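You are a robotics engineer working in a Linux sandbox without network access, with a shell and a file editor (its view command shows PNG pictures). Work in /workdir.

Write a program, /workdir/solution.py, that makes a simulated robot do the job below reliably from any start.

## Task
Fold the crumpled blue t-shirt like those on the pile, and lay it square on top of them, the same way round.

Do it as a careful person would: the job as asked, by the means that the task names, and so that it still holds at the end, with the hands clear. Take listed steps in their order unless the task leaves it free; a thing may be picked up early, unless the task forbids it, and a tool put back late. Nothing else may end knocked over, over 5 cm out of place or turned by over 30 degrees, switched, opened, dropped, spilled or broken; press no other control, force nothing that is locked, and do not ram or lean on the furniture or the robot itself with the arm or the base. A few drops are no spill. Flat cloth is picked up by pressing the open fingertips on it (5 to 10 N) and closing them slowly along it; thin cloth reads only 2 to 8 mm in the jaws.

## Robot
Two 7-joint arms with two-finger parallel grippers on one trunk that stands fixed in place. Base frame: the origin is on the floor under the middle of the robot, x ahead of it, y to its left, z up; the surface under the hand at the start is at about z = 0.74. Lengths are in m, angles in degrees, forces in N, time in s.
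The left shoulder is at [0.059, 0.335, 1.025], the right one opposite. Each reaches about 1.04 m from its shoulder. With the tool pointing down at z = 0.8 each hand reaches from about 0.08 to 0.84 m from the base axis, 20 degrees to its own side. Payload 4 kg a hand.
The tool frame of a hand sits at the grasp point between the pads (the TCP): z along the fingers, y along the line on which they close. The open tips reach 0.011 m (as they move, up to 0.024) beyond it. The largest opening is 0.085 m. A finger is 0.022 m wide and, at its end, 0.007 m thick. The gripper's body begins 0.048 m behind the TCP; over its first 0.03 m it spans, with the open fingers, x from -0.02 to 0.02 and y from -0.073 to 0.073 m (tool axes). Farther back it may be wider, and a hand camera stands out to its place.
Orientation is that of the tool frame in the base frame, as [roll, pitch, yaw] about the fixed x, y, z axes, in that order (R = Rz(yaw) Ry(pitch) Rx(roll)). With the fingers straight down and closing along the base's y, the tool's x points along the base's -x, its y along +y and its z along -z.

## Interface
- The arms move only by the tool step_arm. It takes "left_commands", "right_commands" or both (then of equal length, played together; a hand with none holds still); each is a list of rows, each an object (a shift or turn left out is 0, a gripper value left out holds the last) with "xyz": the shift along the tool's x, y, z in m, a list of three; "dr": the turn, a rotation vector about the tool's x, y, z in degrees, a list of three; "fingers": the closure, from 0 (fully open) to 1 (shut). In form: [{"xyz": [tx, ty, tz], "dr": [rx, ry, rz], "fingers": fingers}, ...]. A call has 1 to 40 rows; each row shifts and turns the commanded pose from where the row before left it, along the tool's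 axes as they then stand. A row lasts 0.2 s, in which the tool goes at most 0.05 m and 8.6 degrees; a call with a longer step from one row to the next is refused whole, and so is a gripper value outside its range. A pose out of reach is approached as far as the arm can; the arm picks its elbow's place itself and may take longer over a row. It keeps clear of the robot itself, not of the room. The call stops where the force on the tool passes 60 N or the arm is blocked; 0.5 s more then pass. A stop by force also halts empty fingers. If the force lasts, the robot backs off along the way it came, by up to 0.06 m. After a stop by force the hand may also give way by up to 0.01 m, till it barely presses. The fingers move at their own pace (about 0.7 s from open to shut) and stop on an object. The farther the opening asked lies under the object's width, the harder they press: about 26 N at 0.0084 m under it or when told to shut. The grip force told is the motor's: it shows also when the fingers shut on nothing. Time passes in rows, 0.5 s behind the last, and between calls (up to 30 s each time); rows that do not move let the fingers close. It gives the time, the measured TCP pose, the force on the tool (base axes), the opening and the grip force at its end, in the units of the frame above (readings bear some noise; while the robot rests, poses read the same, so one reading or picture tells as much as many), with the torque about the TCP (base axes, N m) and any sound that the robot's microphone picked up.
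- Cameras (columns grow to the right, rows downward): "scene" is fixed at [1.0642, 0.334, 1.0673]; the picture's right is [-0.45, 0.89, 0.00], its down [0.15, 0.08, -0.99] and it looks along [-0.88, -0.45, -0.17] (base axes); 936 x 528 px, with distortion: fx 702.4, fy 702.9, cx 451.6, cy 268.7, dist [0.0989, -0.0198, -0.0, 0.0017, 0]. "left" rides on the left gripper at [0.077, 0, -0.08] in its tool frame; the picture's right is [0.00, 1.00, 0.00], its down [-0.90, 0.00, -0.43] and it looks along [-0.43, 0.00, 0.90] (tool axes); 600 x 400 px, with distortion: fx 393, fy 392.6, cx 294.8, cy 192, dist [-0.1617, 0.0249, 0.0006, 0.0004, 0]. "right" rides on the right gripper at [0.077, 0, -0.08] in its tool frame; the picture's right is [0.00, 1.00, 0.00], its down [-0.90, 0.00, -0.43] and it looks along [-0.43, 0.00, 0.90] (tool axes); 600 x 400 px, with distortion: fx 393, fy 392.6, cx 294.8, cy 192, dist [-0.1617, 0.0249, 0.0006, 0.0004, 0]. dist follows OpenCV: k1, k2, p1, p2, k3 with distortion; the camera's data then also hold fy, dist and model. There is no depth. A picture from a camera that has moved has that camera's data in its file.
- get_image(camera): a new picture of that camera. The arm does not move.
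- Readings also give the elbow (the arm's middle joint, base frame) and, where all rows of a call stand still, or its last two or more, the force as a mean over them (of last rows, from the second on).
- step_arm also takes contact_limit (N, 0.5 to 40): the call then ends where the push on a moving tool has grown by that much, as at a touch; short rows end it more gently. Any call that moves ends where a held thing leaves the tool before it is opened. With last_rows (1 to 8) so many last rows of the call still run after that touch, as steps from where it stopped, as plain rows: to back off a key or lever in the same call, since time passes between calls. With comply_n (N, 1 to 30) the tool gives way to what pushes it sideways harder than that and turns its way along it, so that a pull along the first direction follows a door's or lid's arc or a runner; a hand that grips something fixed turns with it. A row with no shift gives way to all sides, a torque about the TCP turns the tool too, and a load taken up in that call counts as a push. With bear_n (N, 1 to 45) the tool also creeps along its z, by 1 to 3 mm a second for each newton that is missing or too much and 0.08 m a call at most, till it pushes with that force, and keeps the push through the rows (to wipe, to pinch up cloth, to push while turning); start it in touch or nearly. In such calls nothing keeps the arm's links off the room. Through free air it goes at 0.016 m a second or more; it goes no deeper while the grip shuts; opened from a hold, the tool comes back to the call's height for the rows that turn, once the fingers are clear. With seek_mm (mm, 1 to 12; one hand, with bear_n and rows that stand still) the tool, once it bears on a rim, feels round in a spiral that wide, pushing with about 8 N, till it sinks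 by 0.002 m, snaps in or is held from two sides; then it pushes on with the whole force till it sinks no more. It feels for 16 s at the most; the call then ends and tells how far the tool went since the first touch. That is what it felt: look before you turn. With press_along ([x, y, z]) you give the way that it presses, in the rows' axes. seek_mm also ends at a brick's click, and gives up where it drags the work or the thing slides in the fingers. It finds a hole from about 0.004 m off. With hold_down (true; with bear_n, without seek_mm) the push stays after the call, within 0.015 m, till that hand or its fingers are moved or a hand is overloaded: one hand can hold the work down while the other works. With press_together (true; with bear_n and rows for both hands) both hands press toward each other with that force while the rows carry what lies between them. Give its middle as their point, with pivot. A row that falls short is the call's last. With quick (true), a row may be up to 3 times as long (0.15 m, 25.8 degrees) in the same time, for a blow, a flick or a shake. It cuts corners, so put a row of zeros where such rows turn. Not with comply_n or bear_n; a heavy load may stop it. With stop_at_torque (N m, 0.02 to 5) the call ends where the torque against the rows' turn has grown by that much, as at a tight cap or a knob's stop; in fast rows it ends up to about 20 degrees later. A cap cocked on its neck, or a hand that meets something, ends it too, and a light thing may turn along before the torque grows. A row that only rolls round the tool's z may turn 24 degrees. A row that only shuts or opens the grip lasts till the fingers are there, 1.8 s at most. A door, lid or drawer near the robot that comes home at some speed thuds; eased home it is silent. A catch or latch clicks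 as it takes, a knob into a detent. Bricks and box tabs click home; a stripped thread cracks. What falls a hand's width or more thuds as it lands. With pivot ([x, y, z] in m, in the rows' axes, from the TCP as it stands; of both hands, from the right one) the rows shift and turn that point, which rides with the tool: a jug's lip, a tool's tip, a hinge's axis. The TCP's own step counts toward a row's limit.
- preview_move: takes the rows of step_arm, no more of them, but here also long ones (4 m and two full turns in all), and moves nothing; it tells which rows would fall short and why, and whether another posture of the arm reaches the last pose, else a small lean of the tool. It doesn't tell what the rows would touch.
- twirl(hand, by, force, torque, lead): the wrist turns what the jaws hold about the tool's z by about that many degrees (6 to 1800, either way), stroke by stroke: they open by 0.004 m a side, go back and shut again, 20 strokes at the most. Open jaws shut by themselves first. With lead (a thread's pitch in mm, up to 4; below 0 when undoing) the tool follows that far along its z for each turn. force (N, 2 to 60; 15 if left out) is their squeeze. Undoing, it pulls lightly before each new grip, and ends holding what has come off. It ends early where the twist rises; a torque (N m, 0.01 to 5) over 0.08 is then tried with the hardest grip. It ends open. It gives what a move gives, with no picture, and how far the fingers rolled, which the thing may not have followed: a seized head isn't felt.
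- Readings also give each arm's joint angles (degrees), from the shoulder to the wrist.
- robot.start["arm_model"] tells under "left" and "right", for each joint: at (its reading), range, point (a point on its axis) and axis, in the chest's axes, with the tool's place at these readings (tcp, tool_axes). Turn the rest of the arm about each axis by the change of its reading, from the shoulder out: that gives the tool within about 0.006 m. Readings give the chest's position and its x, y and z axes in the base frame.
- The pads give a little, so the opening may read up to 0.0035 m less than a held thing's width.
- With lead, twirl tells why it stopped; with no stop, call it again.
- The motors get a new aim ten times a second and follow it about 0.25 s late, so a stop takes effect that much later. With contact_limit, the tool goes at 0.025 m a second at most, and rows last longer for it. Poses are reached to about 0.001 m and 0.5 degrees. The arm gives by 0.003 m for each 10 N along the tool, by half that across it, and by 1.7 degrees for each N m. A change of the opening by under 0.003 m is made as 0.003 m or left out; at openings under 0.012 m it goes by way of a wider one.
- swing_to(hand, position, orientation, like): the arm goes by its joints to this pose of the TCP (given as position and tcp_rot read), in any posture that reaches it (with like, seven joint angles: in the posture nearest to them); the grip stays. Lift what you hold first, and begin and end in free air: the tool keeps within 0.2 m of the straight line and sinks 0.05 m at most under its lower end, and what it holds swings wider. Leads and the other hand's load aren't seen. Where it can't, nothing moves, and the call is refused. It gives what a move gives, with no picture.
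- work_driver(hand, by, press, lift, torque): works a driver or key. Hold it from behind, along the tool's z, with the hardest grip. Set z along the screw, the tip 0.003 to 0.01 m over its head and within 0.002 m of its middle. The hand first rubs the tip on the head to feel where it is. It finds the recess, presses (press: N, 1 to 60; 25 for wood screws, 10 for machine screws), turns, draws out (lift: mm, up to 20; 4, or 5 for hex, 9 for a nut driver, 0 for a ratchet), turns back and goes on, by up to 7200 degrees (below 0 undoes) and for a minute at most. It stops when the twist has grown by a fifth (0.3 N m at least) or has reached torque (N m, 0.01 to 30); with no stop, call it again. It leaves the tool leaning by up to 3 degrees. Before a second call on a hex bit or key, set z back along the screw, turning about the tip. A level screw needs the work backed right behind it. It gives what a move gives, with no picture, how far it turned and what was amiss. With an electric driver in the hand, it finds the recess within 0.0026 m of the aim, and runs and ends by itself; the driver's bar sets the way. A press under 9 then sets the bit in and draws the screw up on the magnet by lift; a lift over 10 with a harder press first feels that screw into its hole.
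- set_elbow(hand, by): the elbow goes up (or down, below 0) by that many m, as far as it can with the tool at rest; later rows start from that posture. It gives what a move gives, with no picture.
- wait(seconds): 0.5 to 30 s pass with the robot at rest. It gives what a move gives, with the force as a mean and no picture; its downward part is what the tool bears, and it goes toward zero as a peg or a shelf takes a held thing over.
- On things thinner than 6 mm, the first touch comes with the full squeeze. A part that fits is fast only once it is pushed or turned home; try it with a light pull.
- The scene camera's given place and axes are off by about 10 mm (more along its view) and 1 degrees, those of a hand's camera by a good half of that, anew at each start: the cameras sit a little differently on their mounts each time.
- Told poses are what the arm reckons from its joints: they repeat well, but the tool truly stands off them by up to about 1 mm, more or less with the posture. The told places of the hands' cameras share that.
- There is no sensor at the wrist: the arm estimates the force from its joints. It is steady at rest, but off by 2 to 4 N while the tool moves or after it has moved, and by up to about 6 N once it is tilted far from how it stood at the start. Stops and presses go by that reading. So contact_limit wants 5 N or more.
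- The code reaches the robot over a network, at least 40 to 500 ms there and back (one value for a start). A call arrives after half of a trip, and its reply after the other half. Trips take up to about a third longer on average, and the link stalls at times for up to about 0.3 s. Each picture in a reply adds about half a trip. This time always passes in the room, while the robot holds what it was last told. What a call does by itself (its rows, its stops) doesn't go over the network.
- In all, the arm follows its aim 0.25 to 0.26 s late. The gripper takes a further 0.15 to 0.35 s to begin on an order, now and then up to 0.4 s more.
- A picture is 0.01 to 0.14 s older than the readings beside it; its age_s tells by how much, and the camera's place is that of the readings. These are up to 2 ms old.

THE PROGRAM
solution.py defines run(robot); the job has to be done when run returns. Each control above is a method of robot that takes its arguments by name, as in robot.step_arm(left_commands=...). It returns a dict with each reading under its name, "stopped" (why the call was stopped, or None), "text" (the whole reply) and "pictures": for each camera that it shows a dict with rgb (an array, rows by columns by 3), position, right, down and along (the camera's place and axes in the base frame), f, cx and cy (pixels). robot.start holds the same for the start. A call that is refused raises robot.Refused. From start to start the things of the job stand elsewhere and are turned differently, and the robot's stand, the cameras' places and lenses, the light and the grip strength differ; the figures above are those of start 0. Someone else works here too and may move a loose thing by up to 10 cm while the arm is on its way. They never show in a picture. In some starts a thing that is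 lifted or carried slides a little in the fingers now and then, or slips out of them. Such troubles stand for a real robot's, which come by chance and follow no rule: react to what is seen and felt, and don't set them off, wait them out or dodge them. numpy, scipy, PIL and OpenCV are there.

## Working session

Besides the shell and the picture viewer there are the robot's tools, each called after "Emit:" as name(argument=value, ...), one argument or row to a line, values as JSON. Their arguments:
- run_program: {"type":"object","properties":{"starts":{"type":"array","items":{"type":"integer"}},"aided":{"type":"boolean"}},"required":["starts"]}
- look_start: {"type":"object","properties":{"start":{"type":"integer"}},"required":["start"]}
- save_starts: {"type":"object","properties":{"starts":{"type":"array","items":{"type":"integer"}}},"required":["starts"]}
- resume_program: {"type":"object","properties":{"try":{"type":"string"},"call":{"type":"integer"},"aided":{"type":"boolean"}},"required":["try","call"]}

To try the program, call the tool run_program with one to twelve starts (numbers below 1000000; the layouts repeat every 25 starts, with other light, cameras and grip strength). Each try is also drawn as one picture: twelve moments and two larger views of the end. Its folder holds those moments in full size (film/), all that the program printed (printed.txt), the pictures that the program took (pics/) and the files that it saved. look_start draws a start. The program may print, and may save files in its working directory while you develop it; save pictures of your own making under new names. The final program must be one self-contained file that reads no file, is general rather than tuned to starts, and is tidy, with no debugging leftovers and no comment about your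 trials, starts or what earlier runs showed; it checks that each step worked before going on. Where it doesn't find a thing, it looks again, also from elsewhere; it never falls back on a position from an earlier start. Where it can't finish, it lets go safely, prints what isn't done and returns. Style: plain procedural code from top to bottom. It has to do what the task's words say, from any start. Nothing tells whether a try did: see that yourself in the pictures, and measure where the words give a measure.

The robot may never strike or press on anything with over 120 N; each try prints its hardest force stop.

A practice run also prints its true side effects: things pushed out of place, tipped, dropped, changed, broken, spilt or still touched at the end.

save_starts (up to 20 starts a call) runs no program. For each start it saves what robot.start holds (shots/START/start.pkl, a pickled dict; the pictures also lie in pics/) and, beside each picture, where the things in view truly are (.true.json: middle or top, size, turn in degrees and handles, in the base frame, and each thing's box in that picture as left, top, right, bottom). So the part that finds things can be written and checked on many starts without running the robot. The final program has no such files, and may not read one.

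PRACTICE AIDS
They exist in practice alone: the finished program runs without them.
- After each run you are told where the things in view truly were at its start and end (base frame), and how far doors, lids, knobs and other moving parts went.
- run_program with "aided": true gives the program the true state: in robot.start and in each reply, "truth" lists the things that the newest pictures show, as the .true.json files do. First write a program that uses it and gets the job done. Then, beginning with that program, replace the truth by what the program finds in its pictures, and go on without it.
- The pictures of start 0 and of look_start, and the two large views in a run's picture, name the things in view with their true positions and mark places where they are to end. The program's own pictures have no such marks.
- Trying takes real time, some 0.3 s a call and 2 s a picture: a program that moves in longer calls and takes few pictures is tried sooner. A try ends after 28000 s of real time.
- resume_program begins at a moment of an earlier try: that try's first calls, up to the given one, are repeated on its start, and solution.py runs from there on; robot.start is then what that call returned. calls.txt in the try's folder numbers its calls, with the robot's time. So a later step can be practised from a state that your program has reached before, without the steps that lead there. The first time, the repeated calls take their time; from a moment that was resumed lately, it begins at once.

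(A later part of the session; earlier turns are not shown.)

View /workdir/dev/m.png

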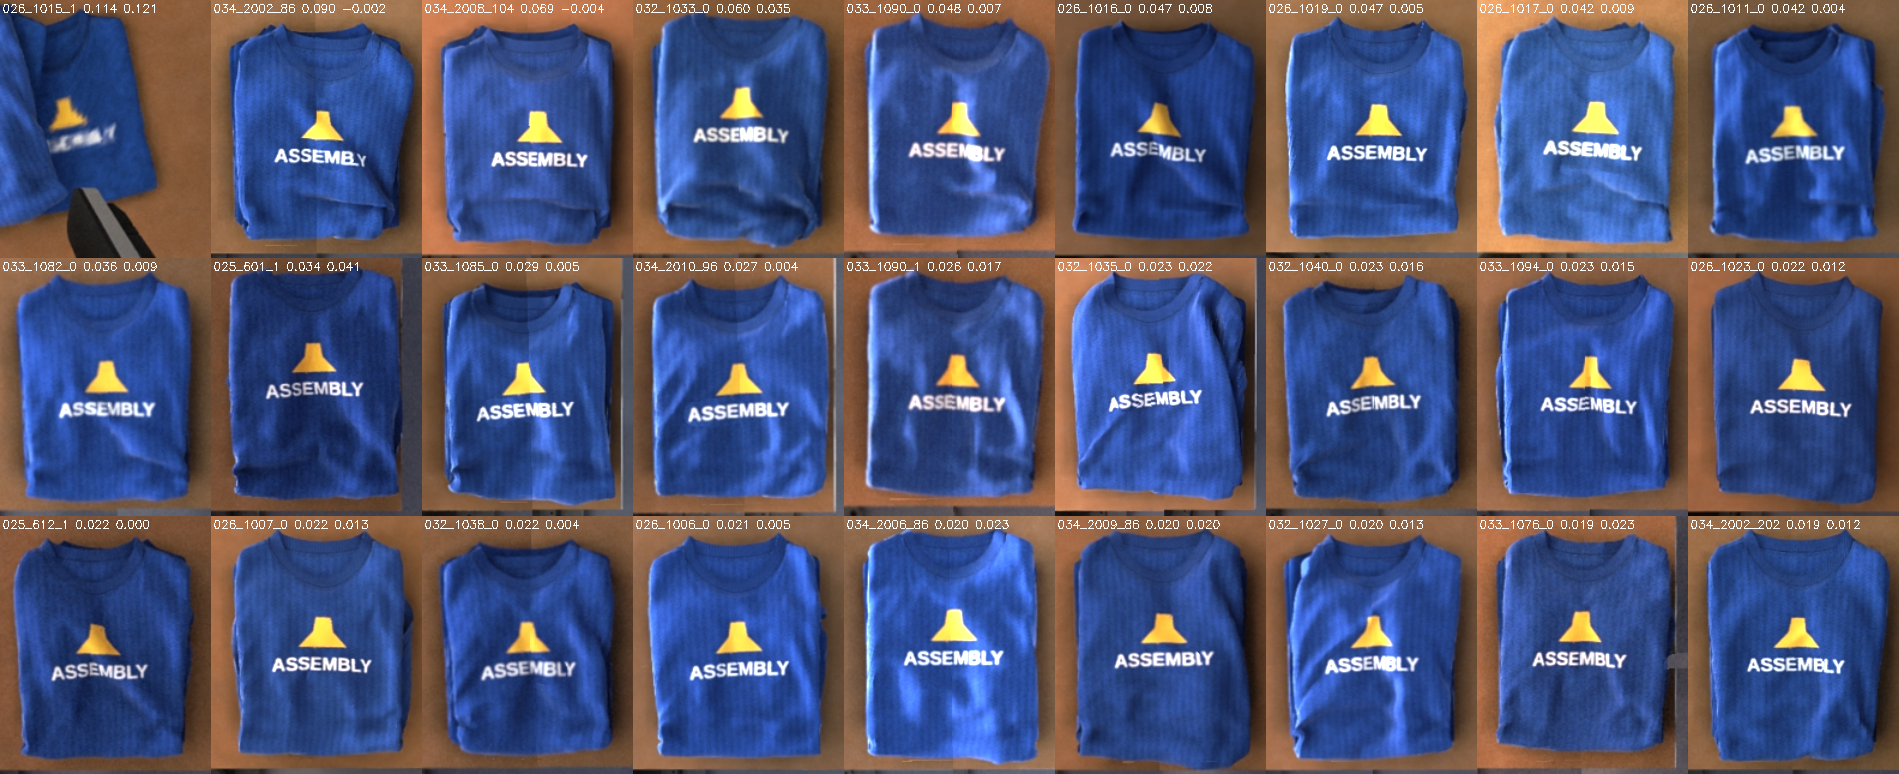

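```bash
cd /workdir; md5sum solution.py dev/main.py dev/main_034.py; wc -l dev/main.py; sed -n 1,330p dev/main.py
```

```text
c07293db04d335797f5be41f69912187  solution.py
c07293db04d335797f5be41f69912187  dev/main.py
c07293db04d335797f5be41f69912187  dev/main_034.py
915 dev/main.py
"""Spreads the crumpled t-shirt out, folds it like those on the pile and lays it on them.

A stance of a hand is [x, y, z of its fingertips, yaw, tilt to +x, tilt to +y]; with all angles 0 the fingers
point down and close along y.
A frame on the table is [x, y, angle]; places in it are given as (along, across), across being to the left.
"""
import cv2
import numpy as np
from scipy import ndimage
from scipy.optimize import least_squares
from scipy.spatial import cKDTree
from scipy.spatial.transform import Rotation

HANDS = ("left", "right")
SIDE = {"left": 1, "right": -1}
OTHER = {"left": "right", "right": "left"}
SHOULDER = {"left": np.array([0.059, 0.335, 1.025]), "right": np.array([0.059, -0.335, 1.025])}
UPPER_ARM, FOREARM, HAND, FINGERTIP = 0.421, 0.314, 0.332, 0.022
FAR_REACH = 0.945
UP = np.array([0, 0, 1.0, 0, 0, 0])
TABLE = 0.74
HELD = 0.0015
PATIENCE = 1800  # No new attempt begins after this many seconds.

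# The flat shirt, along from the tips of its collar and across from its middle.
LENGTH, HALF_WIDTH = 0.685, 0.236
SLEEVE_TIP = (0.162, 0.354)
COLLAR_LINE = ((0.022, 0.0), (0.018, 0.04), (0.0, 0.075), (0.018, 0.095))
SHOULDER_LINE = ((0.033, 0.13), (0.06, 0.19))

CELL = 0.002
GRID = np.dstack(np.meshgrid(np.arange(1.2, 0.05, -CELL), np.arange(1.25, -1.15, -CELL), indexing="ij"))

readings = {}
mounts = {hand: np.zeros(6) for hand in HANDS}


class Setback(Exception):
    """A step did not work."""


# Frames

def place(frame, along, across):
    c, s = np.cos(np.radians(frame[2])), np.sin(np.radians(frame[2]))
    return np.stack([frame[0] + c * along - s * across, frame[1] + s * along + c * across], axis=-1)


def measure(frame, points):
    c, s = np.cos(np.radians(frame[2])), np.sin(np.radians(frame[2]))
    x, y = points[..., 0] - frame[0], points[..., 1] - frame[1]
    return c * x + s * y, c * y - s * x


def bearing(vector):
    return np.degrees(np.arctan2(vector[1], vector[0]))


def distance(a, b):
    return np.linalg.norm(np.asarray(a)[..., :2] - np.asarray(b)[..., :2], axis=-1)


def beyond(pile, points):
    """How far points lie outside the pile's outline (below 0: inside)."""
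    along, across = measure(pile["frame"], points)
    return np.maximum(np.abs(along) - pile["length"] / 2, np.abs(across) - pile["width"] / 2)


# Moving the arms

def pose(hand):
    """The place of the fingertips and the tool's axes."""
    axes = Rotation.from_euler("xyz", readings[hand + "_tcp_rot"], degrees=True).as_matrix()
    return readings[hand + "_position"] + FINGERTIP * axes[:, 2], axes


def attitude(yaw, tilt_x, tilt_y):
    turn = Rotation.from_rotvec([tilt_y, -tilt_x, 0], degrees=True) * Rotation.from_euler("z", yaw, degrees=True)
    return turn.as_matrix() @ np.diag([1.0, -1.0, -1.0])


def stance(hand):
    position, axes = pose(hand)
    lean = np.hypot(axes[0, 2], axes[1, 2])
    tilt = axes[:2, 2] / max(lean, 1e-9) * np.degrees(np.arctan2(lean, -axes[2, 2]))
    rest = attitude(0, *tilt).T @ axes
    return np.r_[position, bearing([rest[0, 0], -rest[1, 0]]), tilt]


def holds(hand):
    return HELD <= readings[hand + "_gripper_width"] < 0.02


def wound_up(hand):
    """Whether the shoulder has crept so far round that it may soon come to its end."""
    joints = readings[hand + "_joint angles"]
    return abs(joints[0]) > 80 or abs(joints[2]) > 45


def within_reach(hand, wanted):
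    """The stance, tilted toward or away from the shoulder as the arm needs, and by how much it still misses."""
    wanted = np.r_[wanted, np.zeros(6 - len(wanted))]
    arm = wanted[:3] - SHOULDER[hand]
    added = np.arange(-50, 121, 0.5)
    tilt = wanted[4:] + added[:, None] * arm[:2] / np.linalg.norm(arm[:2])
    lean = np.radians(np.linalg.norm(tilt, axis=1)) + 1e-9
    fingers = np.column_stack([np.radians(tilt) * (np.sin(lean) / lean)[:, None], -np.cos(lean)])
    wrist = arm - HAND * fingers
    span = np.linalg.norm(wrist, axis=1)
    outward = wrist / span[:, None]
    upward = np.array([0, 0, 1.0]) - outward * outward[:, 2:]
    upward /= np.linalg.norm(upward, axis=1)[:, None]
    forearm = np.arccos(np.clip((span ** 2 + FOREARM ** 2 - UPPER_ARM ** 2) / (2 * span * FOREARM), -1, 1))
    bend = np.degrees(np.arctan2(-(fingers * upward).sum(1), (fingers * outward).sum(1)) - forearm)
    too_flat = np.degrees(lean) - 55 - 350 * max(wanted[2] - TABLE - 0.027, 0)
    miss = (np.maximum(span - 0.71, 0) + np.maximum(0.28 - span, 0)
            + 0.005 * np.maximum(np.abs(bend - 59) - 47, 0) + 0.02 * np.maximum(too_flat, 0))
    best = np.argmin(3000 * miss + np.abs(added))
    return np.r_[wanted[:4], tilt[best]], miss[best]


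def play(robot, tracks, **options):
    """Runs each hand's track of (position, axes, closure) in one call and tells why it stopped, if it did."""
    commands = {}
    for hand, track in tracks.items():
        position, axes = pose(hand)
        rows = commands[hand + "_commands"] = []
        for next_position, next_axes, closure in track:
            shift = next_position - position - FINGERTIP * (next_axes[:, 2] - axes[:, 2])
            rows.append({"xyz": (axes.T @ shift).tolist(),
                         "dr": Rotation.from_matrix(axes.T @ next_axes).as_rotvec(degrees=True).tolist()})
            if closure is not None:
                rows[-1]["fingers"] = closure
            position, axes = next_position, next_axes
    try:
        readings.update(robot.step_arm(**commands, **options))
    except robot.Refused as refusal:
        raise Setback(f"a move was refused: {refusal}")
    return readings["stopped"]


def travel(robot, ways, step=0.046, closure=None, **options):
    """Moves the hands together through their lists of stances, by at most `step` a row (one value, or one a leg)."""
    legs = len(next(iter(ways.values())))
    marks = np.linspace(0, legs, 30 * legs + 1)
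    paths, rows = {}, 0
    for hand, way in ways.items():
        corners = np.vstack([stance(hand)] + [np.r_[goal, np.zeros(6 - len(goal))] for goal in way])
        path = np.column_stack([np.interp(marks, np.arange(legs + 1), column) for column in corners.T])
        path = paths[hand] = np.vstack([path[0]] + [within_reach(hand, goal)[0] for goal in path[1:]])
        turns = Rotation.from_matrix([attitude(*goal[3:]) for goal in path])
        shifts = np.linalg.norm(np.diff(path[:, :3], axis=0), axis=1) / np.repeat(np.broadcast_to(step, legs), 30)
        rows = np.maximum(rows, np.maximum(shifts, np.degrees((turns[:-1].inv() * turns[1:]).magnitude()) / 8))
    clock = np.r_[0, np.cumsum(rows + 1e-6)]
    ticks = np.linspace(0, clock[-1], int(clock[-1]) + 2)
    tracks = {}
    for hand, path in paths.items():
        goals = np.column_stack([np.interp(ticks, clock, column) for column in path.T])
        tracks[hand] = [(goal[:3], attitude(*goal[3:]), closure) for goal in goals]
    for first in range(1, len(ticks), 39):
        stopped = play(robot, {hand: track[max(first - 1, 1):first + 39] for hand, track in tracks.items()}, **options)
        if stopped and "contact_limit" in options:
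            return
        if stopped and closure is None:
            raise Setback(stopped)
        if stopped:
            break
    if any(np.linalg.norm(pose(hand)[0] - path[-1, :3]) > 0.04 for hand, path in paths.items()):
        raise Setback("a hand did not get to its place")


def face_forward(robot):
    """Swings each arm in front of its shoulder, with the hand's camera on the far side of the fingers."""
    for hand in sorted(HANDS, key=lambda hand: SIDE[hand] * stance(hand)[1]):
        for height in (1.1, 1.2, 1.0):
            try:
                readings.update(robot.swing_to(hand=hand, position=[0.45, SHOULDER[hand][1], height],
                                               orientation=[180, 0, 0], like=[0, 8, 0, 93, 0, 79, 0]))
                break
            except robot.Refused:
                continue


def release(robot, hands, onward=(0.0, 0.0), rise=0.06, closure=0.6):
    """Opens the fingers, strokes on by `onward` to lay the loose end flat, and rises."""
    shifts = [np.zeros(3)]
    if np.any(onward):
        shifts += [np.r_[onward, 0] * k / 3 for k in (1, 2, 3)]
    shifts += [np.r_[onward, rise * k / 3] for k in (1, 2, 3)]
    for _ in range(2):
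        if not play(robot, {hand: [(pose(hand)[0] + shift, pose(hand)[1], closure) for shift in shifts] for hand in hands}):
            return


def pinch(robot, spots, toward, closure=0.5, press=8, height=TABLE):
    """Takes up the cloth at each hand's (place, yaw); a hand that misses tries again a little nearer to `toward`."""
    for hover in (0.08, 0.02, 0.02):
        ways = {}
        for hand, (spot, yaw) in spots.items():
            goal = within_reach(hand, [*spot, height + 0.02, yaw])[0]
            lean = np.hypot(*goal[4:])
            if lean > 6 and abs(yaw) < 45:
                goal[3] = bearing(spot - SHOULDER[hand][:2])
            goal[2] = height + 0.009 + 0.011 * np.sin(np.radians(lean))
            ways[hand] = [goal + hover * UP, goal]
        travel(robot, ways, closure=closure)
        down = -np.mean([pose(hand)[1][2] for hand in spots], axis=0)
        play(robot, {hand: [(*pose(hand), amount) for amount in [closure] * 5 + [1.0] * 2] for hand in spots},
             bear_n=press, press_along=(down / np.linalg.norm(down)).tolist())
        spots = {hand: (spot + 0.008 * (toward - spot) / distance(toward, spot), yaw)
                 for hand, (spot, yaw) in spots.items() if not holds(hand)}
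        if not spots:
            return
        release(robot, spots, rise=0.02, closure=closure)
    raise Setback("the fingers found no cloth")


def carry(robot, ways, step=0.046):
    """Travels with cloth in the hands and checks that it is still there."""
    travel(robot, ways, step)
    if not all(holds(hand) for hand in ways):
        raise Setback("the cloth slipped out of the fingers")


def carry_over(robot, goals, lift):
    """Carries the pinched cloth in an arch to each hand's goal, ending `lift` higher than it began."""
    ways = {}
    for hand, goal in goals.items():
        shift = np.r_[goal - stance(hand)[:2], 0, 0, 0, 0]
        ways[hand] = [stance(hand) + k * shift + UP * (0.4 * np.linalg.norm(shift) * np.sin(np.pi * k) ** 0.9 + k * lift)
                      for k in (0.1, 0.3, 0.5, 0.7, 0.9, 0.9999)]
    carry(robot, ways, 0.03)


def abreast(frame, gap, stops, yaw=0):
    """Ways for both hands, `gap` apart across the frame, through stops given as (along, z)."""
    return {hand: [[*place(frame, along, SIDE[hand] * gap / 2), z, frame[2] + SIDE[hand] * yaw] for along, z in stops]
            for hand in HANDS}


def hand_gap():
    return distance(stance("left"), stance("right"))


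# Pictures as maps of the table

def camera_axes(picture):
    return np.column_stack([picture["right"], picture["down"], picture["along"]])


def remounted(picture, error):
    """The picture with its camera turned and shifted by the error of its mount."""
    axes = camera_axes(picture) @ Rotation.from_rotvec(error[:3]).as_matrix()
    return dict(picture, position=picture["position"] + camera_axes(picture) @ error[3:],
                right=axes[:, 0], down=axes[:, 1], along=axes[:, 2])


def take_picture(robot, hand):
    return dict(robot.get_image(camera=hand)["pictures"][hand], hand=hand)


def rectified(picture, z):
    """The picture as a map of the level plane at z, with where it is seen and the picture's row of each cell."""
    picture = remounted(picture, mounts[picture["hand"]])
    rays = (np.dstack([GRID, np.full(GRID.shape[:2], z)]) - picture["position"]) @ camera_axes(picture)
    x, y = np.moveaxis(rays[..., :2] / np.maximum(rays[..., 2:], 1e-3), 2, 0)
    k1, k2, p1, p2, k3 = picture["dist"]
    r2 = x * x + y * y
    radial = 1 + r2 * (k1 + r2 * (k2 + r2 * k3))
    u = picture["f"] * (x * radial + 2 * p1 * x * y + p2 * (r2 + 2 * x * x)) + picture["cx"]
    v = picture["fy"] * (y * radial + p1 * (r2 + 2 * y * y) + 2 * p2 * x * y) + picture["cy"]
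    rows, columns = picture["rgb"].shape[:2]
    seen = (rays[..., 2] > 0.02) & (r2 < 1.6) & (u >= 0) & (u <= columns - 1) & (v >= 0) & (v <= rows - 1)
    image = cv2.remap(picture["rgb"].astype(np.float32), u.astype(np.float32), v.astype(np.float32), cv2.INTER_LINEAR)
    return image * seen[..., None], seen, v / rows


def blueness(image):
    image = cv2.GaussianBlur(image, (0, 0), 0.8)
    return (image[..., 2] - image[..., 0]) / (image[..., 2] + image[..., 0] + 30)


def morph(mask, operation, cells):
    disk = cv2.getStructuringElement(cv2.MORPH_ELLIPSE, (cells, cells))
    return cv2.morphologyEx(mask.astype(np.uint8), operation, disk) > 0


def plan_view(pictures, z):
    """One map from several pictures: each cell from the nearest camera whose own fingers don't hide it."""
    plan, best = np.zeros(GRID.shape[:2] + (3,), np.float32), np.full(GRID.shape[:2], np.inf)
    for picture in pictures:
        image, seen, row = rectified(picture, z)
        fingers = morph(morph((np.abs(blueness(image)) < 0.15) & (row > 0.55), cv2.MORPH_OPEN, 7), cv2.MORPH_DILATE, 15)
        cost = distance(GRID, picture["position"]) / (picture["position"][2] - z) + 3 * fingers
        use = seen & (cost < best)
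        plan[use], best[use] = image[use], cost[use]
    return plan


def cloth_mask(image):
    blue = blueness(image)
    mask = (blue > 0.05) & morph(blue > 0.25, cv2.MORPH_DILATE, 5)
    return ndimage.binary_fill_holes(morph(mask, cv2.MORPH_OPEN, 3))


def largest(mask):
    labels, count = ndimage.label(mask)
    return labels == 1 + np.argmax(np.bincount(labels.ravel())[1:]) if count else mask


def outline(mask):
    contour = max(cv2.findContours(mask.astype(np.uint8), cv2.RETR_EXTERNAL, cv2.CHAIN_APPROX_NONE)[0], key=cv2.contourArea)
    return GRID[contour[:, 0, 1], contour[:, 0, 0]]


def find_logo(image, mask):
    return largest(morph(mask, cv2.MORPH_ERODE, 9) & (blueness(image) < -0.1) & (image[..., 1] > 0.7 * image[..., 0]))


def find_print(image, mask):
    """The frame of the shirt's print, at the yellow logo and pointing to the collar, or None."""
    logo = find_logo(image, mask)
    if logo.sum() * CELL ** 2 < 0.0003:
        return None
    middle = GRID[logo].mean(0)
    text = morph(mask, cv2.MORPH_ERODE, 9) & ~morph(logo, cv2.MORPH_DILATE, 7) & (distance(GRID, middle) < 0.13)
    text &= (blueness(image) < 0.2) & (image[..., 1] > 0.6 * np.median(image[..., 1][logo]))
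    if text.sum() * CELL ** 2 < 0.0003:
        return None
    points = GRID[text] - GRID[text].mean(0)
```

```bash
cd /workdir; sed -n 330,640p dev/main.py
```

```text
    points = GRID[text] - GRID[text].mean(0)
    normal = np.linalg.eigh(points.T @ points)[1][:, 0]
    return np.r_[middle, bearing(normal * np.sign(normal @ (middle - GRID[text].mean(0))))]


def side_edge(points, frame, hand, along):
    """How far an outline reaches to a hand's side of the frame at `along`."""
    t, s = measure(frame, points)
    return np.max(SIDE[hand] * s[np.abs(t - along) < 0.008], initial=0.0)


def widths(points, frame, stations):
    return np.array([sum(side_edge(points, frame, hand, along) for hand in HANDS) for along in stations])


def ends(points, frame, across):
    """Where an outline begins and ends along the frame at `across`."""
    t, s = measure(frame, points)
    t = t[np.abs(s - across) < 0.008]
    return (t.min(), t.max()) if len(t) else (0.0, 0.0)


def centred(points, frame, stations):
    """The frame, set midway between the sides that an outline has at these stations."""
    middles = [(side_edge(points, frame, "left", t) - side_edge(points, frame, "right", t)) / 2 for t in stations]
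    slope, offset = np.polyfit(stations, middles, 1)
    return np.r_[place(frame, 0, offset), frame[2] + np.degrees(np.arctan(slope))]


# The cameras' mounts, from the grain of the table as seen from several places

def grain(picture):
    image, seen, _ = rectified(picture, TABLE)
    bare = morph(seen & (blueness(image) < -0.12), cv2.MORPH_ERODE, 27).astype(np.float32)
    light = np.log(image.sum(2) + 20) * bare
    fine, coarse = [cv2.GaussianBlur(light, (0, 0), size) / (cv2.GaussianBlur(bare, (0, 0), size) + 1e-6)
                    for size in (1.5, 5)]
    return np.clip(fine - coarse, -0.02, 0.02) * bare, bare


def grain_matches(first, second, half=24, search=22):
    """Pairs of places at which two maps show the same patch of grain."""
    shared = cv2.blur(first[1] * second[1], (2 * half, 2 * half))
    wide, found = half + search, []
    for r in range(wide, GRID.shape[0] - wide, half):
        for c in range(wide, GRID.shape[1] - wide, half):
            if shared[r, c] > 0.7:
                score = cv2.matchTemplate(second[0][r - wide:r + wide + 1, c - wide:c + wide + 1],
                                          first[0][r - half:r + half + 1, c - half:c + half + 1], cv2.TM_CCOEFF_NORMED)
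                peak = np.maximum(score - 0.9 * score.max(), 0)
                if score.max() > 0.35 and ndimage.label(peak)[1] == 1:
                    found.append([GRID[r, c], GRID[r, c] - CELL * (np.array(ndimage.center_of_mass(peak)) - search)])
    return np.reshape(found, (-1, 2, 2))


def calibrate(pictures):
    mounts.update({hand: np.zeros(6) for hand in HANDS})
    grains = [grain(picture) for picture in pictures]
    pairs = [(i, j, grain_matches(grains[i], grains[j])) for i in range(len(pictures)) for j in range(i)]
    usual = np.tile([0.006] * 3 + [0.004] * 3, 2)

    def truly(picture, places, errors):
        true = remounted(picture, errors.reshape(2, 6)[HANDS.index(picture["hand"])])
        rays = np.column_stack([places, np.full(len(places), TABLE)]) - picture["position"]
        rays = rays @ camera_axes(picture) @ camera_axes(true).T
        return true["position"][:2] + rays[:, :2] * (TABLE - true["position"][2]) / rays[:, 2:]

    def misfit(errors):
        gaps = [truly(pictures[i], found[:, 0], errors) - truly(pictures[j], found[:, 1], errors) for i, j, found in pairs]
        return np.r_[errors / usual / 2, np.concatenate(gaps).ravel() / 0.003]

    errors = np.zeros(12)
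    for loss in ("soft_l1", "cauchy"):
        errors = least_squares(misfit, errors, loss=loss, x_scale=usual).x
    mounts.update(zip(HANDS, errors.reshape(2, 6)))


# Finding the table, the pile and the shirt

def lookout(hand, x, y, tilt):
    """A high stance with this tilt over (x, y), or as near to it as the hand easily gets."""
    y = SIDE[hand] * max(SIDE[hand] * y, -0.1)
    out = distance([x - HAND * np.sin(np.radians(tilt)), y], SHOULDER[hand])
    z = SHOULDER[hand][2] - HAND * np.cos(np.radians(tilt)) + np.sqrt(max(0.7 ** 2 - out ** 2, 0))
    return [x, y, np.clip(z, 1.18, 1.34), 0, tilt]


def lane_lookout(hand, lane):
    return lookout(hand, lane[0] + 0.22, place(lane, 0.25, 0)[1] + SIDE[hand] * 0.15, 34)


def overview(robot, left, right):
    """Pictures from both hands' cameras at these stances."""
    travel(robot, {hand: [stance(hand) + UP * max(0.95 - stance(hand)[2], 0), goal]
                   for hand, goal in zip(HANDS, (left, right))}, closure=0.0)
    if any(wound_up(hand) for hand in HANDS):
        face_forward(robot)
        travel(robot, {"left": [left], "right": [right]}, closure=0.0)
    return [take_picture(robot, hand) for hand in HANDS]


def pile_outline(picture, top):
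    """The pile as a picture from right above shows it, or None."""
    image, seen, _ = rectified(picture, top)
    cloth = cloth_mask(image)
    solid = morph(cloth, cv2.MORPH_OPEN, 31)
    stations = np.linspace(-0.12, 0.12, 9)
    for _ in range(3):
        blob = cloth & morph(largest(solid), cv2.MORPH_DILATE, 17)
        mark = find_print(image, blob)
        if mark is not None and seen[morph(blob, cv2.MORPH_DILATE, 7)].all():
            points = outline(blob)
            frame = centred(points, centred(points, mark, stations), stations)
            along = measure(frame, points)[0]
            frame[:2] = place(frame, (along.min() + along.max()) / 2, 0)
            length, width = np.ptp(along), np.median(widths(points, frame, stations))
            if abs(blob.sum() * CELL ** 2 / (length * width) - 0.96) < 0.07:
                return {"frame": frame, "length": length, "width": width, "top": top, "logo": measure(frame, mark)}
        solid &= ~blob
    return None


def look_at_pile(robot, spot):
    return overview(robot, lookout("left", spot[0] - 0.03, spot[1] + 0.3, 28), lookout("right", spot[0] - 0.03, spot[1], 26))


def refind_pile(robot, pile):
    """Measures the pile's place anew, from above where it was last or else from around there."""
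    for shift in ((0, 0), (0.07, -0.07), (-0.07, 0.07), (0.07, 0.07), (-0.07, -0.07)):
        found = pile_outline(look_at_pile(robot, pile["frame"][:2] + shift)[1], pile["top"] + 0.02 * pile["covered"])
        if found and abs(found["length"] - pile["length"]) + abs(found["width"] - pile["width"]) < 0.08:
            pile["frame"] = found["frame"]
            return


def logo_height(pictures, near):
    """The height at which the cameras' lines of sight to the logo meet, or None."""
    rows, sums = [], []
    for picture in pictures:
        image = rectified(picture, TABLE)[0]
        mark = find_print(image, cloth_mask(image) & (distance(GRID, near) < 0.2))
        if mark is not None:
            eye = remounted(picture, mounts[picture["hand"]])["position"]
            slope = (eye[:2] - mark[:2]) / (eye[2] - TABLE)
            rows.append(np.column_stack([np.eye(2), -slope]))
            sums.append(mark[:2])
    if len(rows) < 2 or np.linalg.norm(np.ptp([row[:, 2] for row in rows], axis=0)) < 0.15:
        return None
    return TABLE + np.linalg.lstsq(np.vstack(rows), np.concatenate(sums), rcond=None)[0][2]


def table_edges(pictures, pile):
    """The front and back of the table, and how far it is free to the right and left behind the pile."""
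    image = plan_view(pictures, TABLE)
    blue = blueness(image)
    top = largest(morph((blue < np.median(blue[blue < -0.12]) / 2) | cloth_mask(image), cv2.MORPH_OPEN, 5))
    x, y = GRID[:, 0, 0], GRID[0, :, 1]
    rows = top[:, np.abs(y - pile["frame"][1] - 0.3) < 0.4].mean(1) > 0.5
    front, back = x[rows].min(), x[rows].max()
    blocked = top[(x > pile["frame"][0] + pile["length"] / 2) & (x < back - 0.05)].mean(0) < 0.8
    return {"front": front, "back": back, "right": y[blocked & (y < pile["frame"][1])].max(initial=y.min()),
            "left": y[blocked & (y > pile["frame"][1])].min(initial=y.max())}


def survey(robot):
    """Finds the pile and the table's edges, and calibrates the hands' cameras on the way."""
    pictures = [dict(robot.start["pictures"][hand], hand=hand) for hand in HANDS]
    middle = (stance("left")[1] + stance("right")[1]) / 2
    face_forward(robot)
    for x, y in ((0.5, middle), (0.55, middle - 0.3), (0.55, middle + 0.3), (0.45, 0.0)):
        pictures += overview(robot, lookout("left", x, max(y + 0.2, 0.1), 33), lookout("right", x, min(y - 0.15, 0.0), 33))
        image = plan_view(pictures[-2:], TABLE + 0.05)
        mark = find_print(image, cloth_mask(image))
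        if mark is None:
            continue
        pictures += look_at_pile(robot, mark[:2] + [0.07, 0.12]) + look_at_pile(robot, mark[:2])
        calibrate(pictures)
        top = logo_height(pictures[2:], mark[:2])
        pile = top and pile_outline(pictures[-1], top)
        if pile:
            return table_edges(pictures[2:], pile), pile
    raise Setback("the pile is not to be seen")


def shirt_view(pictures, table, pile, z=TABLE + 0.005):
    """The loose shirt in a map of the table: its mask, outline, middle and print, and whether any of the logo shows."""
    image = plan_view(pictures, z)
    mask = cloth_mask(image) & (beyond(pile, GRID) > 0.015)
    for picture in pictures:
        eye = picture["position"]
        mask &= beyond(pile, eye[:2] + (GRID - eye[:2]) * (eye[2] - pile["top"]) / (eye[2] - z)) > 0.015
    mask = largest(mask & (GRID[..., 0] > table["front"] - 0.06) & (GRID[..., 0] < table["back"] + 0.03))
    if mask.sum() * CELL ** 2 < 0.004:
        return None
    return {"mask": mask, "outline": outline(mask), "middle": GRID[mask].mean(0), "print": find_print(image, mask),
            "logo": find_logo(image, mask).sum() * CELL ** 2 > 0.0001}


def look_at_shirt(robot, table, pile, lane, z=TABLE + 0.005):
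    for shift in (0.0, 0.3, -0.3, -0.6):
        view = shirt_view(overview(robot, *[lane_lookout(hand, lane + [0, shift, 0]) for hand in HANDS]), table, pile, z)
        if view:
            return view
    raise Setback("the shirt is not to be seen")


def inside(view, point, depth=0.02):
    """The place `depth` inside the cloth from a point of its outline."""
    middle = GRID[view["mask"] & (distance(GRID, point) < 0.05)].mean(0)
    return point + depth * (middle - point) / max(distance(middle, point), 1e-6)


def hindrance(hand, points, table):
    """How far points lie out of a hand's reach, off the table or in the corner taken by other things (0: at hand)."""
    depth = points[..., 0] - table["front"]
    barred = np.maximum(np.minimum(points[..., 1] - table["left"] + 0.08, depth - 0.3), 0.015 - depth)
    return np.maximum(distance(points, SHOULDER[hand]) - FAR_REACH, 0) + 3 * np.maximum(barred, 0)


def tip_near(view, hand, guess, table):
    """The point of the outline that is at hand and sticks out farthest, near the guess if there is one."""
    hindered = hindrance(hand, view["outline"], table)
    points = view["outline"][hindered < hindered.min() + 0.01]
    if guess is not None:
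        points = points[distance(points, guess) < distance(points, guess).min() + 0.06]
    return points[np.argmax(distance(points, view["middle"]))]


def hem_corners(points):
    return {hand: points[np.argmax(points @ [1, SIDE[hand]])] for hand in HANDS}


def hem_frame(points):
    """The shirt's frame if its hem lies open on the far side, else None."""
    left, right = hem_corners(points).values()
    if abs(distance(left, right) - 2 * HALF_WIDTH) > 0.085:
        return None
    depths = np.linspace(-0.07, -0.25, 7)
    frame = centred(points, np.r_[(left + right) / 2, bearing(left - right) - 90], depths)
    hem = np.array([ends(points, frame, across)[1] for across in np.linspace(-0.17, 0.17, 7)])
    if np.abs(widths(points, frame, depths) - 2 * HALF_WIDTH).max() > 0.055 or np.abs(hem).max() > 0.045:
        return None
    frame[:2] = place(frame, np.median(hem) - LENGTH, 0)
    return centred(points, frame, np.linspace(0.34, LENGTH - 0.07, 8))


def find_collar(points):
    """The shirt's frame if its collar and shoulders show in the outline, else None."""
    edge, best, found = cKDTree(points), 0.014, None
    for steps in range(52, 90, 3):
        others = np.roll(points, steps, axis=0)
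        frames = np.vstack([(points + others).T / 2, bearing((points - others).T) + 90])
        misfit = np.max([edge.query(place(frames, along, side * across))[0] / (1 + along / 0.06)
                         for along, across in COLLAR_LINE + SHOULDER_LINE for side in (1, -1)], axis=0)
        if misfit.min() < best:
            best, found = misfit.min(), frames[:, misfit.argmin()]
    return found


def unflatness(points, frame, table):
    """By how much the outline differs at worst from that of a flat shirt, apart from its corners."""
    errors = []
    for hand in HANDS:
        errors += [side_edge(points, frame, hand, t) - HALF_WIDTH for t in np.linspace(0.34, LENGTH - 0.1, 6)]
        errors.append(min(side_edge(points, frame, hand, 0.15) - HALF_WIDTH - 0.02, 0))
        errors.append(ends(points, frame, SIDE[hand] * 0.16)[1] - LENGTH)
        errors += [ends(points, frame, SIDE[hand] * across)[0] - along for along, across in SHOULDER_LINE]
        overhang = max(table["front"] - place(frame, 0, SIDE[hand] * 0.075)[0], 0)
        errors.append(max(ends(points, frame, SIDE[hand] * 0.075)[0] - overhang, 0))
    return np.abs(errors).max()


# Making room

def lane_cost(lane, table, pile):
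    """How awkward it is to spread the shirt with its collar at this frame, in metres of shortfall."""
    corners = {hand: place(lane, LENGTH, SIDE[hand] * HALF_WIDTH) for hand in HANDS}
    right_side = np.vstack([place(lane, SLEEVE_TIP[0], -SLEEVE_TIP[1]),
                            place(lane, np.linspace(0.3, LENGTH, 9), -HALF_WIDTH)])
    cost = 3 * max(0.03 - beyond(pile, right_side).min(), 0) + 3 * max(corners["left"][1] + 0.09 - table["left"], 0)
    cost += 0.6 * max(table["front"] - lane[0], 0) + (lane[2] / 90) ** 2
    for hand in HANDS:
        far = distance(place(lane, LENGTH - 0.025, SIDE[hand] * np.array([0.1, 0.21])), SHOULDER[hand]).max()
        cost += 0.2 * max(far - 0.88, 0) + max(far - FAR_REACH, 0) + 3 * max(corners[hand][0] + 0.02 - table["back"], 0)
        cost += 3 * within_reach(hand, [*place(lane, 0, SIDE[hand] * 0.22), TABLE + LENGTH - 0.02])[1]
    return cost


def choose_lane(table, pile):
    """The frame in which to spread the shirt, to the left of the pile, and its cost."""
    lanes = [np.array([table["front"] + x, pile["frame"][1] + y, angle]) for angle in (0, -4, -8, -12, -16)
             for x in np.arange(-0.03, 0.081, 0.01) for y in np.arange(0.54, 0.76, 0.03)]
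    costs = [lane_cost(lane, table, pile) for lane in lanes]
    return lanes[np.argmin(costs)], min(costs)


def shift_for_lane(table, pile):
    """How far to push the pile to the right (below 0) if that gives the arms a much better lane, else 0."""
    x, y, angle = pile["frame"]
    aside = max(y - 0.25, table["right"] + pile["width"] / 2 + 0.02)
    gain = choose_lane(table, pile)[1] - choose_lane(table, dict(pile, frame=[x, aside, angle]))[1]
    return aside - y if gain > 0.025 else 0.0


def shift_for_reach(pile):
    """How far to push the pile to the left for the left hand to reach over it."""
    x, y = place(pile["frame"], pile["length"] / 2 + 0.02, 0.105) - SHOULDER["left"][:2]
    return -y - np.sqrt(0.95 ** 2 - x ** 2) if np.hypot(x, y) > 0.98 else 0.0


def pushing(hand, x, ys, way):
```

```bash
cd /workdir; sed -n 640,915p dev/main.py
```

```text
def pushing(hand, x, ys, way):
    """Stances along y with both open fingertips just over the table, leaning a little the `way` if the arm allows."""
    for nearer, lean in ((0, 6), (0, 0), (0.015, 0), (0.03, 0), (0.03, -4)):
        z = TABLE - 0.009 + 0.011 * abs(np.sin(np.radians(lean)))
        stops = [np.r_[x - nearer, y, z, -90 * way, 0, way * lean] for y in ys]
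        if all(np.allclose(within_reach(hand, stop)[0], stop) for stop in stops):
            break
    return stops


def slide_pile(robot, pile, shift):
    """Pushes the pile by its lowest shirt till it stands `shift` to the left of where it was found."""
    for _ in range(6):
        push = shift - pile["shift"]
        if abs(push) < 0.012:
            return
        refind_pile(robot, pile)
        x, y = pile["frame"][:2]
        way = np.sign(push)
        edge = y - way * (pile["width"] / 2 + 0.016)
        hand = "left" if edge + push / 2 > 0 else "right"
        stops = pushing(hand, x, edge + np.linspace(0, push, 4), way)
        back = np.array([0, -0.035 * way, 0.004, 0, 0, 0])
        aside = SIDE[hand] * min(SIDE[hand] * (edge + push / 2) - 0.65, -0.3)
        travel(robot, {hand: [stops[0] + back + 0.15 * UP], OTHER[hand]: [lookout(OTHER[hand], 0.5, aside, 30)]},
               closure=0.0)
        travel(robot, {hand: [stops[0] + back]}, 0.03)
        travel(robot, {hand: stops}, 0.015, contact_limit=25)
        pile["frame"][1] += way * max(way * (stance(hand)[1] - edge), 0)
        travel(robot, {hand: [stance(hand) + back, stance(hand) + back + 0.15 * UP]}, [0.015, 0.04])
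        refind_pile(robot, pile)
        pile["shift"] += pile["frame"][1] - y
    raise Setback("the pile does not slide")


# Spreading the shirt

def lay_out(robot, frame, hang, run_up, span):
    """Lifts what both hands hold over the frame's origin, draws it taut and lays it down while moving `run_up` along."""
    gap = hand_gap() - 0.01
    ways = abreast(frame, gap, [(0, TABLE + hang + 0.03)])
    for hand in HANDS:
        halfway = np.r_[(stance(hand)[:2] + ways[hand][0][:2]) / 2, TABLE + hang - 0.07]
        ways[hand] = [stance(hand) + 0.15 * UP, halfway, ways[hand][0]]
    carry(robot, ways)
    if span > gap + 0.005:
        travel(robot, abreast(frame, span, [(0, TABLE + hang + 0.03)]), contact_limit=6)
    way = np.sign(run_up)
    stops = [(way * 0.06, TABLE + hang - 0.05), (run_up / 2, TABLE + 0.48 * hang - 0.02),
             (run_up - way * 0.05, TABLE + 0.05), (run_up, TABLE + 0.018)]
    carry(robot, abreast(frame, hand_gap() - 0.02, stops), 0.04)
    corner = stance("right")[:2]
    release(robot, HANDS)
    return corner


def lay_by_tips(robot, table, pile, lane):
    y = max(min(lane[1], table["left"] - HALF_WIDTH - 0.11), pile["frame"][1] + 0.56)
    return lay_out(robot, [table["front"] + 0.58, y, 0], 0.52, -0.52, 0.76)


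def take_two_tips(robot, view, tip, table, pile, lane):
    """Lifts a tip with the left hand, drags the shirt out and takes the tip that trails behind with the right."""
    x, y = table["front"] + 0.2, lane[1]
    travel(robot, {"right": [[0.42, min(y - 0.55, tip[1] - 0.4, -0.335), 1.1]]})
    pinch(robot, {"left": (inside(view, tip), -20)}, view["middle"], 0.4)
    carry(robot, {"left": [stance("left") + 0.25 * UP, [x, y - 0.19, 1.52, -40], [x, y - 0.15, 1.49, -40],
                           [x, y + 0.29, 1.13, -20, 20]]})
    travel(robot, {"right": [[x + 0.05, y - 0.22, 1.18, 0, 30]]}, closure=0.0)
    view = shirt_view([take_picture(robot, "right")], table, pile)
    if view is None:
        raise Setback("the end of the shirt is not to be seen")
    points = view["outline"]
    tip = points[np.argmax(distance(points, [x, y + 0.6]))]
    pinch(robot, {"right": (inside(view, tip), 10)}, np.array([x, y + 0.29]), 0.4)


def take_sleeves(robot, view, collar, guess, table, pile, lane):
    """Takes the sleeves so that the shirt will lie on its face or, where the collar is not known, any two tips."""
    if collar is not None:
        face = -1 if view["logo"] else 1
        tips = {hand: tip_near(view, hand, place(collar, SLEEVE_TIP[0], face * SIDE[hand] * SLEEVE_TIP[1]), table)
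                for hand in HANDS}
        if tips["left"][1] - tips["right"][1] > 0.35:
            return pinch(robot, {hand: (inside(view, tips[hand]), 0) for hand in HANDS}, view["middle"], 0.4)
        guess = tips["left"]
    take_two_tips(robot, view, tip_near(view, "left", guess, table), table, pile, lane)


def spread_shirt(robot, table, pile, lane):
    """Works the shirt until it lies flat on its face in the lane, collar toward the robot; gives its view and frame."""
    guess, by_hem, tolerance = None, False, 0.018
    for _ in range(10):
        view = look_at_shirt(robot, table, pile, lane)
        frame, corners = hem_frame(view["outline"]), hem_corners(view["outline"])
        on_its_face = frame is not None and view["print"] is None
        if on_its_face and distance(frame, lane) < 0.1 and unflatness(view["outline"], frame, table) < tolerance:
            return view, frame
        if on_its_face and not by_hem and all(hindrance(hand, corners[hand], table) < 0.05 for hand in HANDS):
            pinch(robot, {hand: (inside(view, corners[hand], 0.03), 0) for hand in HANDS}, view["middle"])
            lay_out(robot, lane, LENGTH - 0.045, LENGTH - 0.02, 2 * HALF_WIDTH)
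            by_hem, tolerance = True, tolerance + 0.004
        else:
            take_sleeves(robot, view, lane if by_hem else find_collar(view["outline"]), guess, table, pile, lane)
            guess, by_hem = lay_by_tips(robot, table, pile, lane), False
    raise Setback("the shirt does not lie flat")


# Folding

def fold_sleeve(robot, hand, view, frame, pile):
    """Folds a sleeve in, watching the fold with the other hand's camera to bring it to the pile's width."""
    half = pile["width"] / 2
    reach = side_edge(view["outline"], frame, hand, 0.15) - 0.02
    pinch(robot, {hand: (place(frame, 0.15, SIDE[hand] * reach), frame[2])}, view["middle"])
    carry_over(robot, {hand: place(frame, 0.15, SIDE[hand] * (2 * half - reach + 0.045))}, 0.02)
    inward = np.r_[place(frame, 0, -SIDE[hand]) - frame[:2], 0, 0, 0, 0]
    cloth = GRID[cloth_mask(rectified(take_picture(robot, OTHER[hand]), TABLE + 0.008)[0]) & (beyond(pile, GRID) > 0.05)]
    edge = np.median([side_edge(cloth, frame, hand, along) for along in np.linspace(0.2, 0.28, 5)])
    carry(robot, {hand: [stance(hand) + inward * np.clip(2 * (edge - half), 0, 0.08)]}, 0.02)
    release(robot, [hand])
    travel(robot, {hand: [[*place(frame, 0.2, SIDE[hand] * 0.2), 1.0], lane_lookout(hand, frame)]}, closure=0.0)


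def fold_hem_corner(robot, hand, view, frame):
    """Folds a corner of the hem in, farther than the sleeve, so that the flap stays shut when the shirt hangs."""
    t, s = measure(frame, view["outline"])
    corner = view["outline"][np.argmax(SIDE[hand] * s + 0.4 * t)]
    pinch(robot, {hand: (inside(view, corner, 0.03), 0)}, view["middle"])
    carry_over(robot, {hand: place(frame, LENGTH - 0.02, SIDE[hand] * 0.04)}, 0.012)
    release(robot, [hand], (place(frame, 0, -SIDE[hand]) - frame[:2]) * 0.04)
    travel(robot, {hand: [[*place(frame, 0.4, SIDE[hand] * 0.32), 0.95]]}, closure=0.5)


def fold_sides(robot, view, frame, table, pile, lane):
    """Folds both sides in, so that a strip as wide as the pile is left; gives its view."""
    for hand in HANDS:
        fold_sleeve(robot, hand, view, frame, pile)
    view = look_at_shirt(robot, table, pile, lane)
    for hand in HANDS:
        fold_hem_corner(robot, hand, view, frame)
    view = look_at_shirt(robot, table, pile, lane)
    excess = widths(view["outline"], frame, np.linspace(0.09, LENGTH - 0.035, 9)) - pile["width"]
    if excess[:5].min() < -0.045 or excess.max() > 0.035:
        raise Setback("the sides did not fold straight")
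    return view


def fold_in_half(robot, view, frame, pile):
    """Brings the hem up toward the shoulders, so that the shirt is as long as the pile."""
    points = view["outline"]
    hem = np.median([ends(points, frame, across)[1] for across in (-0.08, 0, 0.08)]) - 0.025
    edges = {hand: SIDE[hand] * (side_edge(points, frame, hand, hem - 0.02) - 0.02) for hand in HANDS}
    pinch(robot, {hand: (place(frame, hem, edges[hand]), 0) for hand in HANDS}, view["middle"])
    along = 2 * pile["length"] - hem + 0.095
    carry_over(robot, {hand: place(frame, along, edges[hand] - SIDE[hand] * 0.004) for hand in HANDS}, 0.025)
    release(robot, HANDS)


def find_fold(points, frame, pile):
    """The frame in the middle of the folded shirt's far edge, the shirt's length and its width there."""
    length = np.median([ends(points, frame, across)[1] for across in np.linspace(-0.09, 0.09, 7)])
    if abs(length - pile["length"]) > 0.035:
        raise Setback("the shirt did not fold to the pile's length")
    near_fold = length - np.array([0.03, 0.05, 0.07])
    frame = centred(points, frame, np.r_[0.07, 0.1, 0.13, near_fold])
    return np.r_[place(frame, length, 0), frame[2]], length, np.median(widths(points, frame, near_fold))


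# Stacking

def lay_on_pile(robot, fold, length, width, pile):
    """Lifts the shirt by its fold, lets it come to rest over the pile and drapes it there face up, collar first."""
    across = width / 2 - 0.035
    pinch(robot, {hand: (place(fold, -0.02, SIDE[hand] * across), fold[2] + SIDE[hand] * 90) for hand in HANDS},
          place(fold, -0.2, 0), 0.2, 12)
    gap, far, top = hand_gap(), length / 2, pile["top"]
    touch = top + length - 0.013
    carry(robot, abreast(fold, gap, [(-0.05, TABLE + 0.1), (-0.28, TABLE + 0.33), (-0.28, touch + 0.06)], 90), 0.04)
    frame = np.r_[place(pile["frame"], 0, 0.004), pile["frame"][2] + 1]
    carry(robot, abreast(frame, gap, [(far + 0.011, touch + 0.06)], 90), 0.03)
    readings.update(robot.wait(seconds=1.5))
    pile["covered"] = True
    carry(robot, abreast(frame, gap, [(far + 0.011, touch), (far - 0.054, touch - 0.05), (0, top + far + 0.003),
                                      (0.057 - far, top + 0.055), (0.027 - far, top + 0.025)], 90), 0.025)
    release(robot, HANDS)


def check_on_pile(robot, pile):
    """Looks down along both sides of the pile whether the shirt lies face up and square, with nothing sticking out."""
    edges = [place(pile["frame"], 0, side * pile["width"] / 2) for side in (1, -1)]
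    image = plan_view([look_at_pile(robot, edge)[1] for edge in edges], pile["top"] + 0.025)
    mask = largest(cloth_mask(image) & (beyond(pile, GRID) < 0.2))
    mark = find_print(image, mask)
    if mark is None or abs(mark[2] - pile["frame"][2]) > 8:
        raise Setback("the shirt does not lie the same way round as the pile")
    points = outline(mask)
    shift = np.subtract(measure(pile["frame"], mark), pile["logo"]) - [0.02, 0]
    if beyond(pile, points).max() > 0.023 or np.abs(shift).max() > 0.02:
        raise Setback("the shirt does not lie square on the pile")
    for hand in HANDS:
        edge = np.array([side_edge(points, pile["frame"], hand, along) for along in np.linspace(-0.16, 0.12, 15)])
        if np.max(edge - np.linspace(edge[0], edge[-1], 15)) > 0.016:
            raise Setback("a flap sticks out of the folded shirt")


def take_off(robot, pile, lane):
    """Lifts the shirt off the pile by a shoulder, or by whatever part is there, and sets it down in the lane."""
    pile["covered"] = False
    x, y = place(lane, 0.25, 0)
    travel(robot, {"left": [lookout("left", 0.45, y + 0.6, 30)]})
    for along, across in ((0.11, 0.1), (0.0, -0.08), (-0.13, 0.08)):
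        try:
            pinch(robot, {"right": (place(pile["frame"], along, across), 0)}, pile["frame"][:2], height=pile["top"] + 0.015)
        except Setback:
            continue
        carry(robot, {"right": [stance("right") + 0.2 * UP, [*pile["frame"][:2], 1.48], [x, y, 1.42],
                                [x, y + 0.1, TABLE + 0.12]]})
        return release(robot, ["right"])


def let_go(robot, lane):
    """Sets down over the lane whatever the hands still hold, opens them and brings them clear."""
    holding = [hand for hand in HANDS if holds(hand)]
    try:
        if holding and max(stance(hand)[2] for hand in holding) > TABLE + 0.12:
            shift = np.r_[place(lane, 0.3, 0) - np.mean([stance(hand)[:2] for hand in holding], axis=0), 0, 0, 0, 0]
            goals = {hand: stance(hand) + shift + UP * max(1.0 - stance(hand)[2], 0) for hand in HANDS}
            travel(robot, {hand: [goal, np.r_[goal[:2], TABLE + 0.06, goal[3]] if hand in holding else goal]
                           for hand, goal in goals.items()})
    except Setback:
        pass
    for hand in HANDS:
        release(robot, [hand], rise=np.clip(0.95 - stance(hand)[2], 0, 0.14))
    face_forward(robot)


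def fold_and_stack(robot, table, pile, lane):
    view, frame = spread_shirt(robot, table, pile, lane)
    view = fold_sides(robot, view, frame, table, pile, lane)
    fold_in_half(robot, view, frame, pile)
    slide_pile(robot, pile, pile["shift"] + shift_for_reach(pile))
    refind_pile(robot, pile)
    fold, length, width = find_fold(look_at_shirt(robot, table, pile, lane, TABLE + 0.015)["outline"], frame, pile)
    lay_on_pile(robot, fold, length, width, pile)
    check_on_pile(robot, pile)


def run(robot):
    readings.update(robot.start)
    try:
        table, pile = survey(robot)
    except Setback as setback:
        print(f"The shirt is not folded: {setback}.")
        return
    pile.update(shift=0.0, covered=False)
    aside = shift_for_lane(table, pile)
    lane = choose_lane(table, dict(pile, frame=pile["frame"] + [0, aside, 0]))[0]
    trouble = "no time was left"
    while trouble and readings["t"] < PATIENCE:
        try:
            if pile["covered"]:
                take_off(robot, pile, lane)
            slide_pile(robot, pile, aside)
            fold_and_stack(robot, table, pile, lane)
            trouble = None
        except Setback as setback:
            trouble = str(setback)
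            print(f"Setback: {trouble}.")
            let_go(robot, lane)
    try:
        slide_pile(robot, pile, 0.0)
    except Setback as setback:
        let_go(robot, lane)
        print(f"The pile may not be back in its place: {setback}.")
    print(f"The job is not done: {trouble}." if trouble else "The shirt lies folded on the pile.")
```

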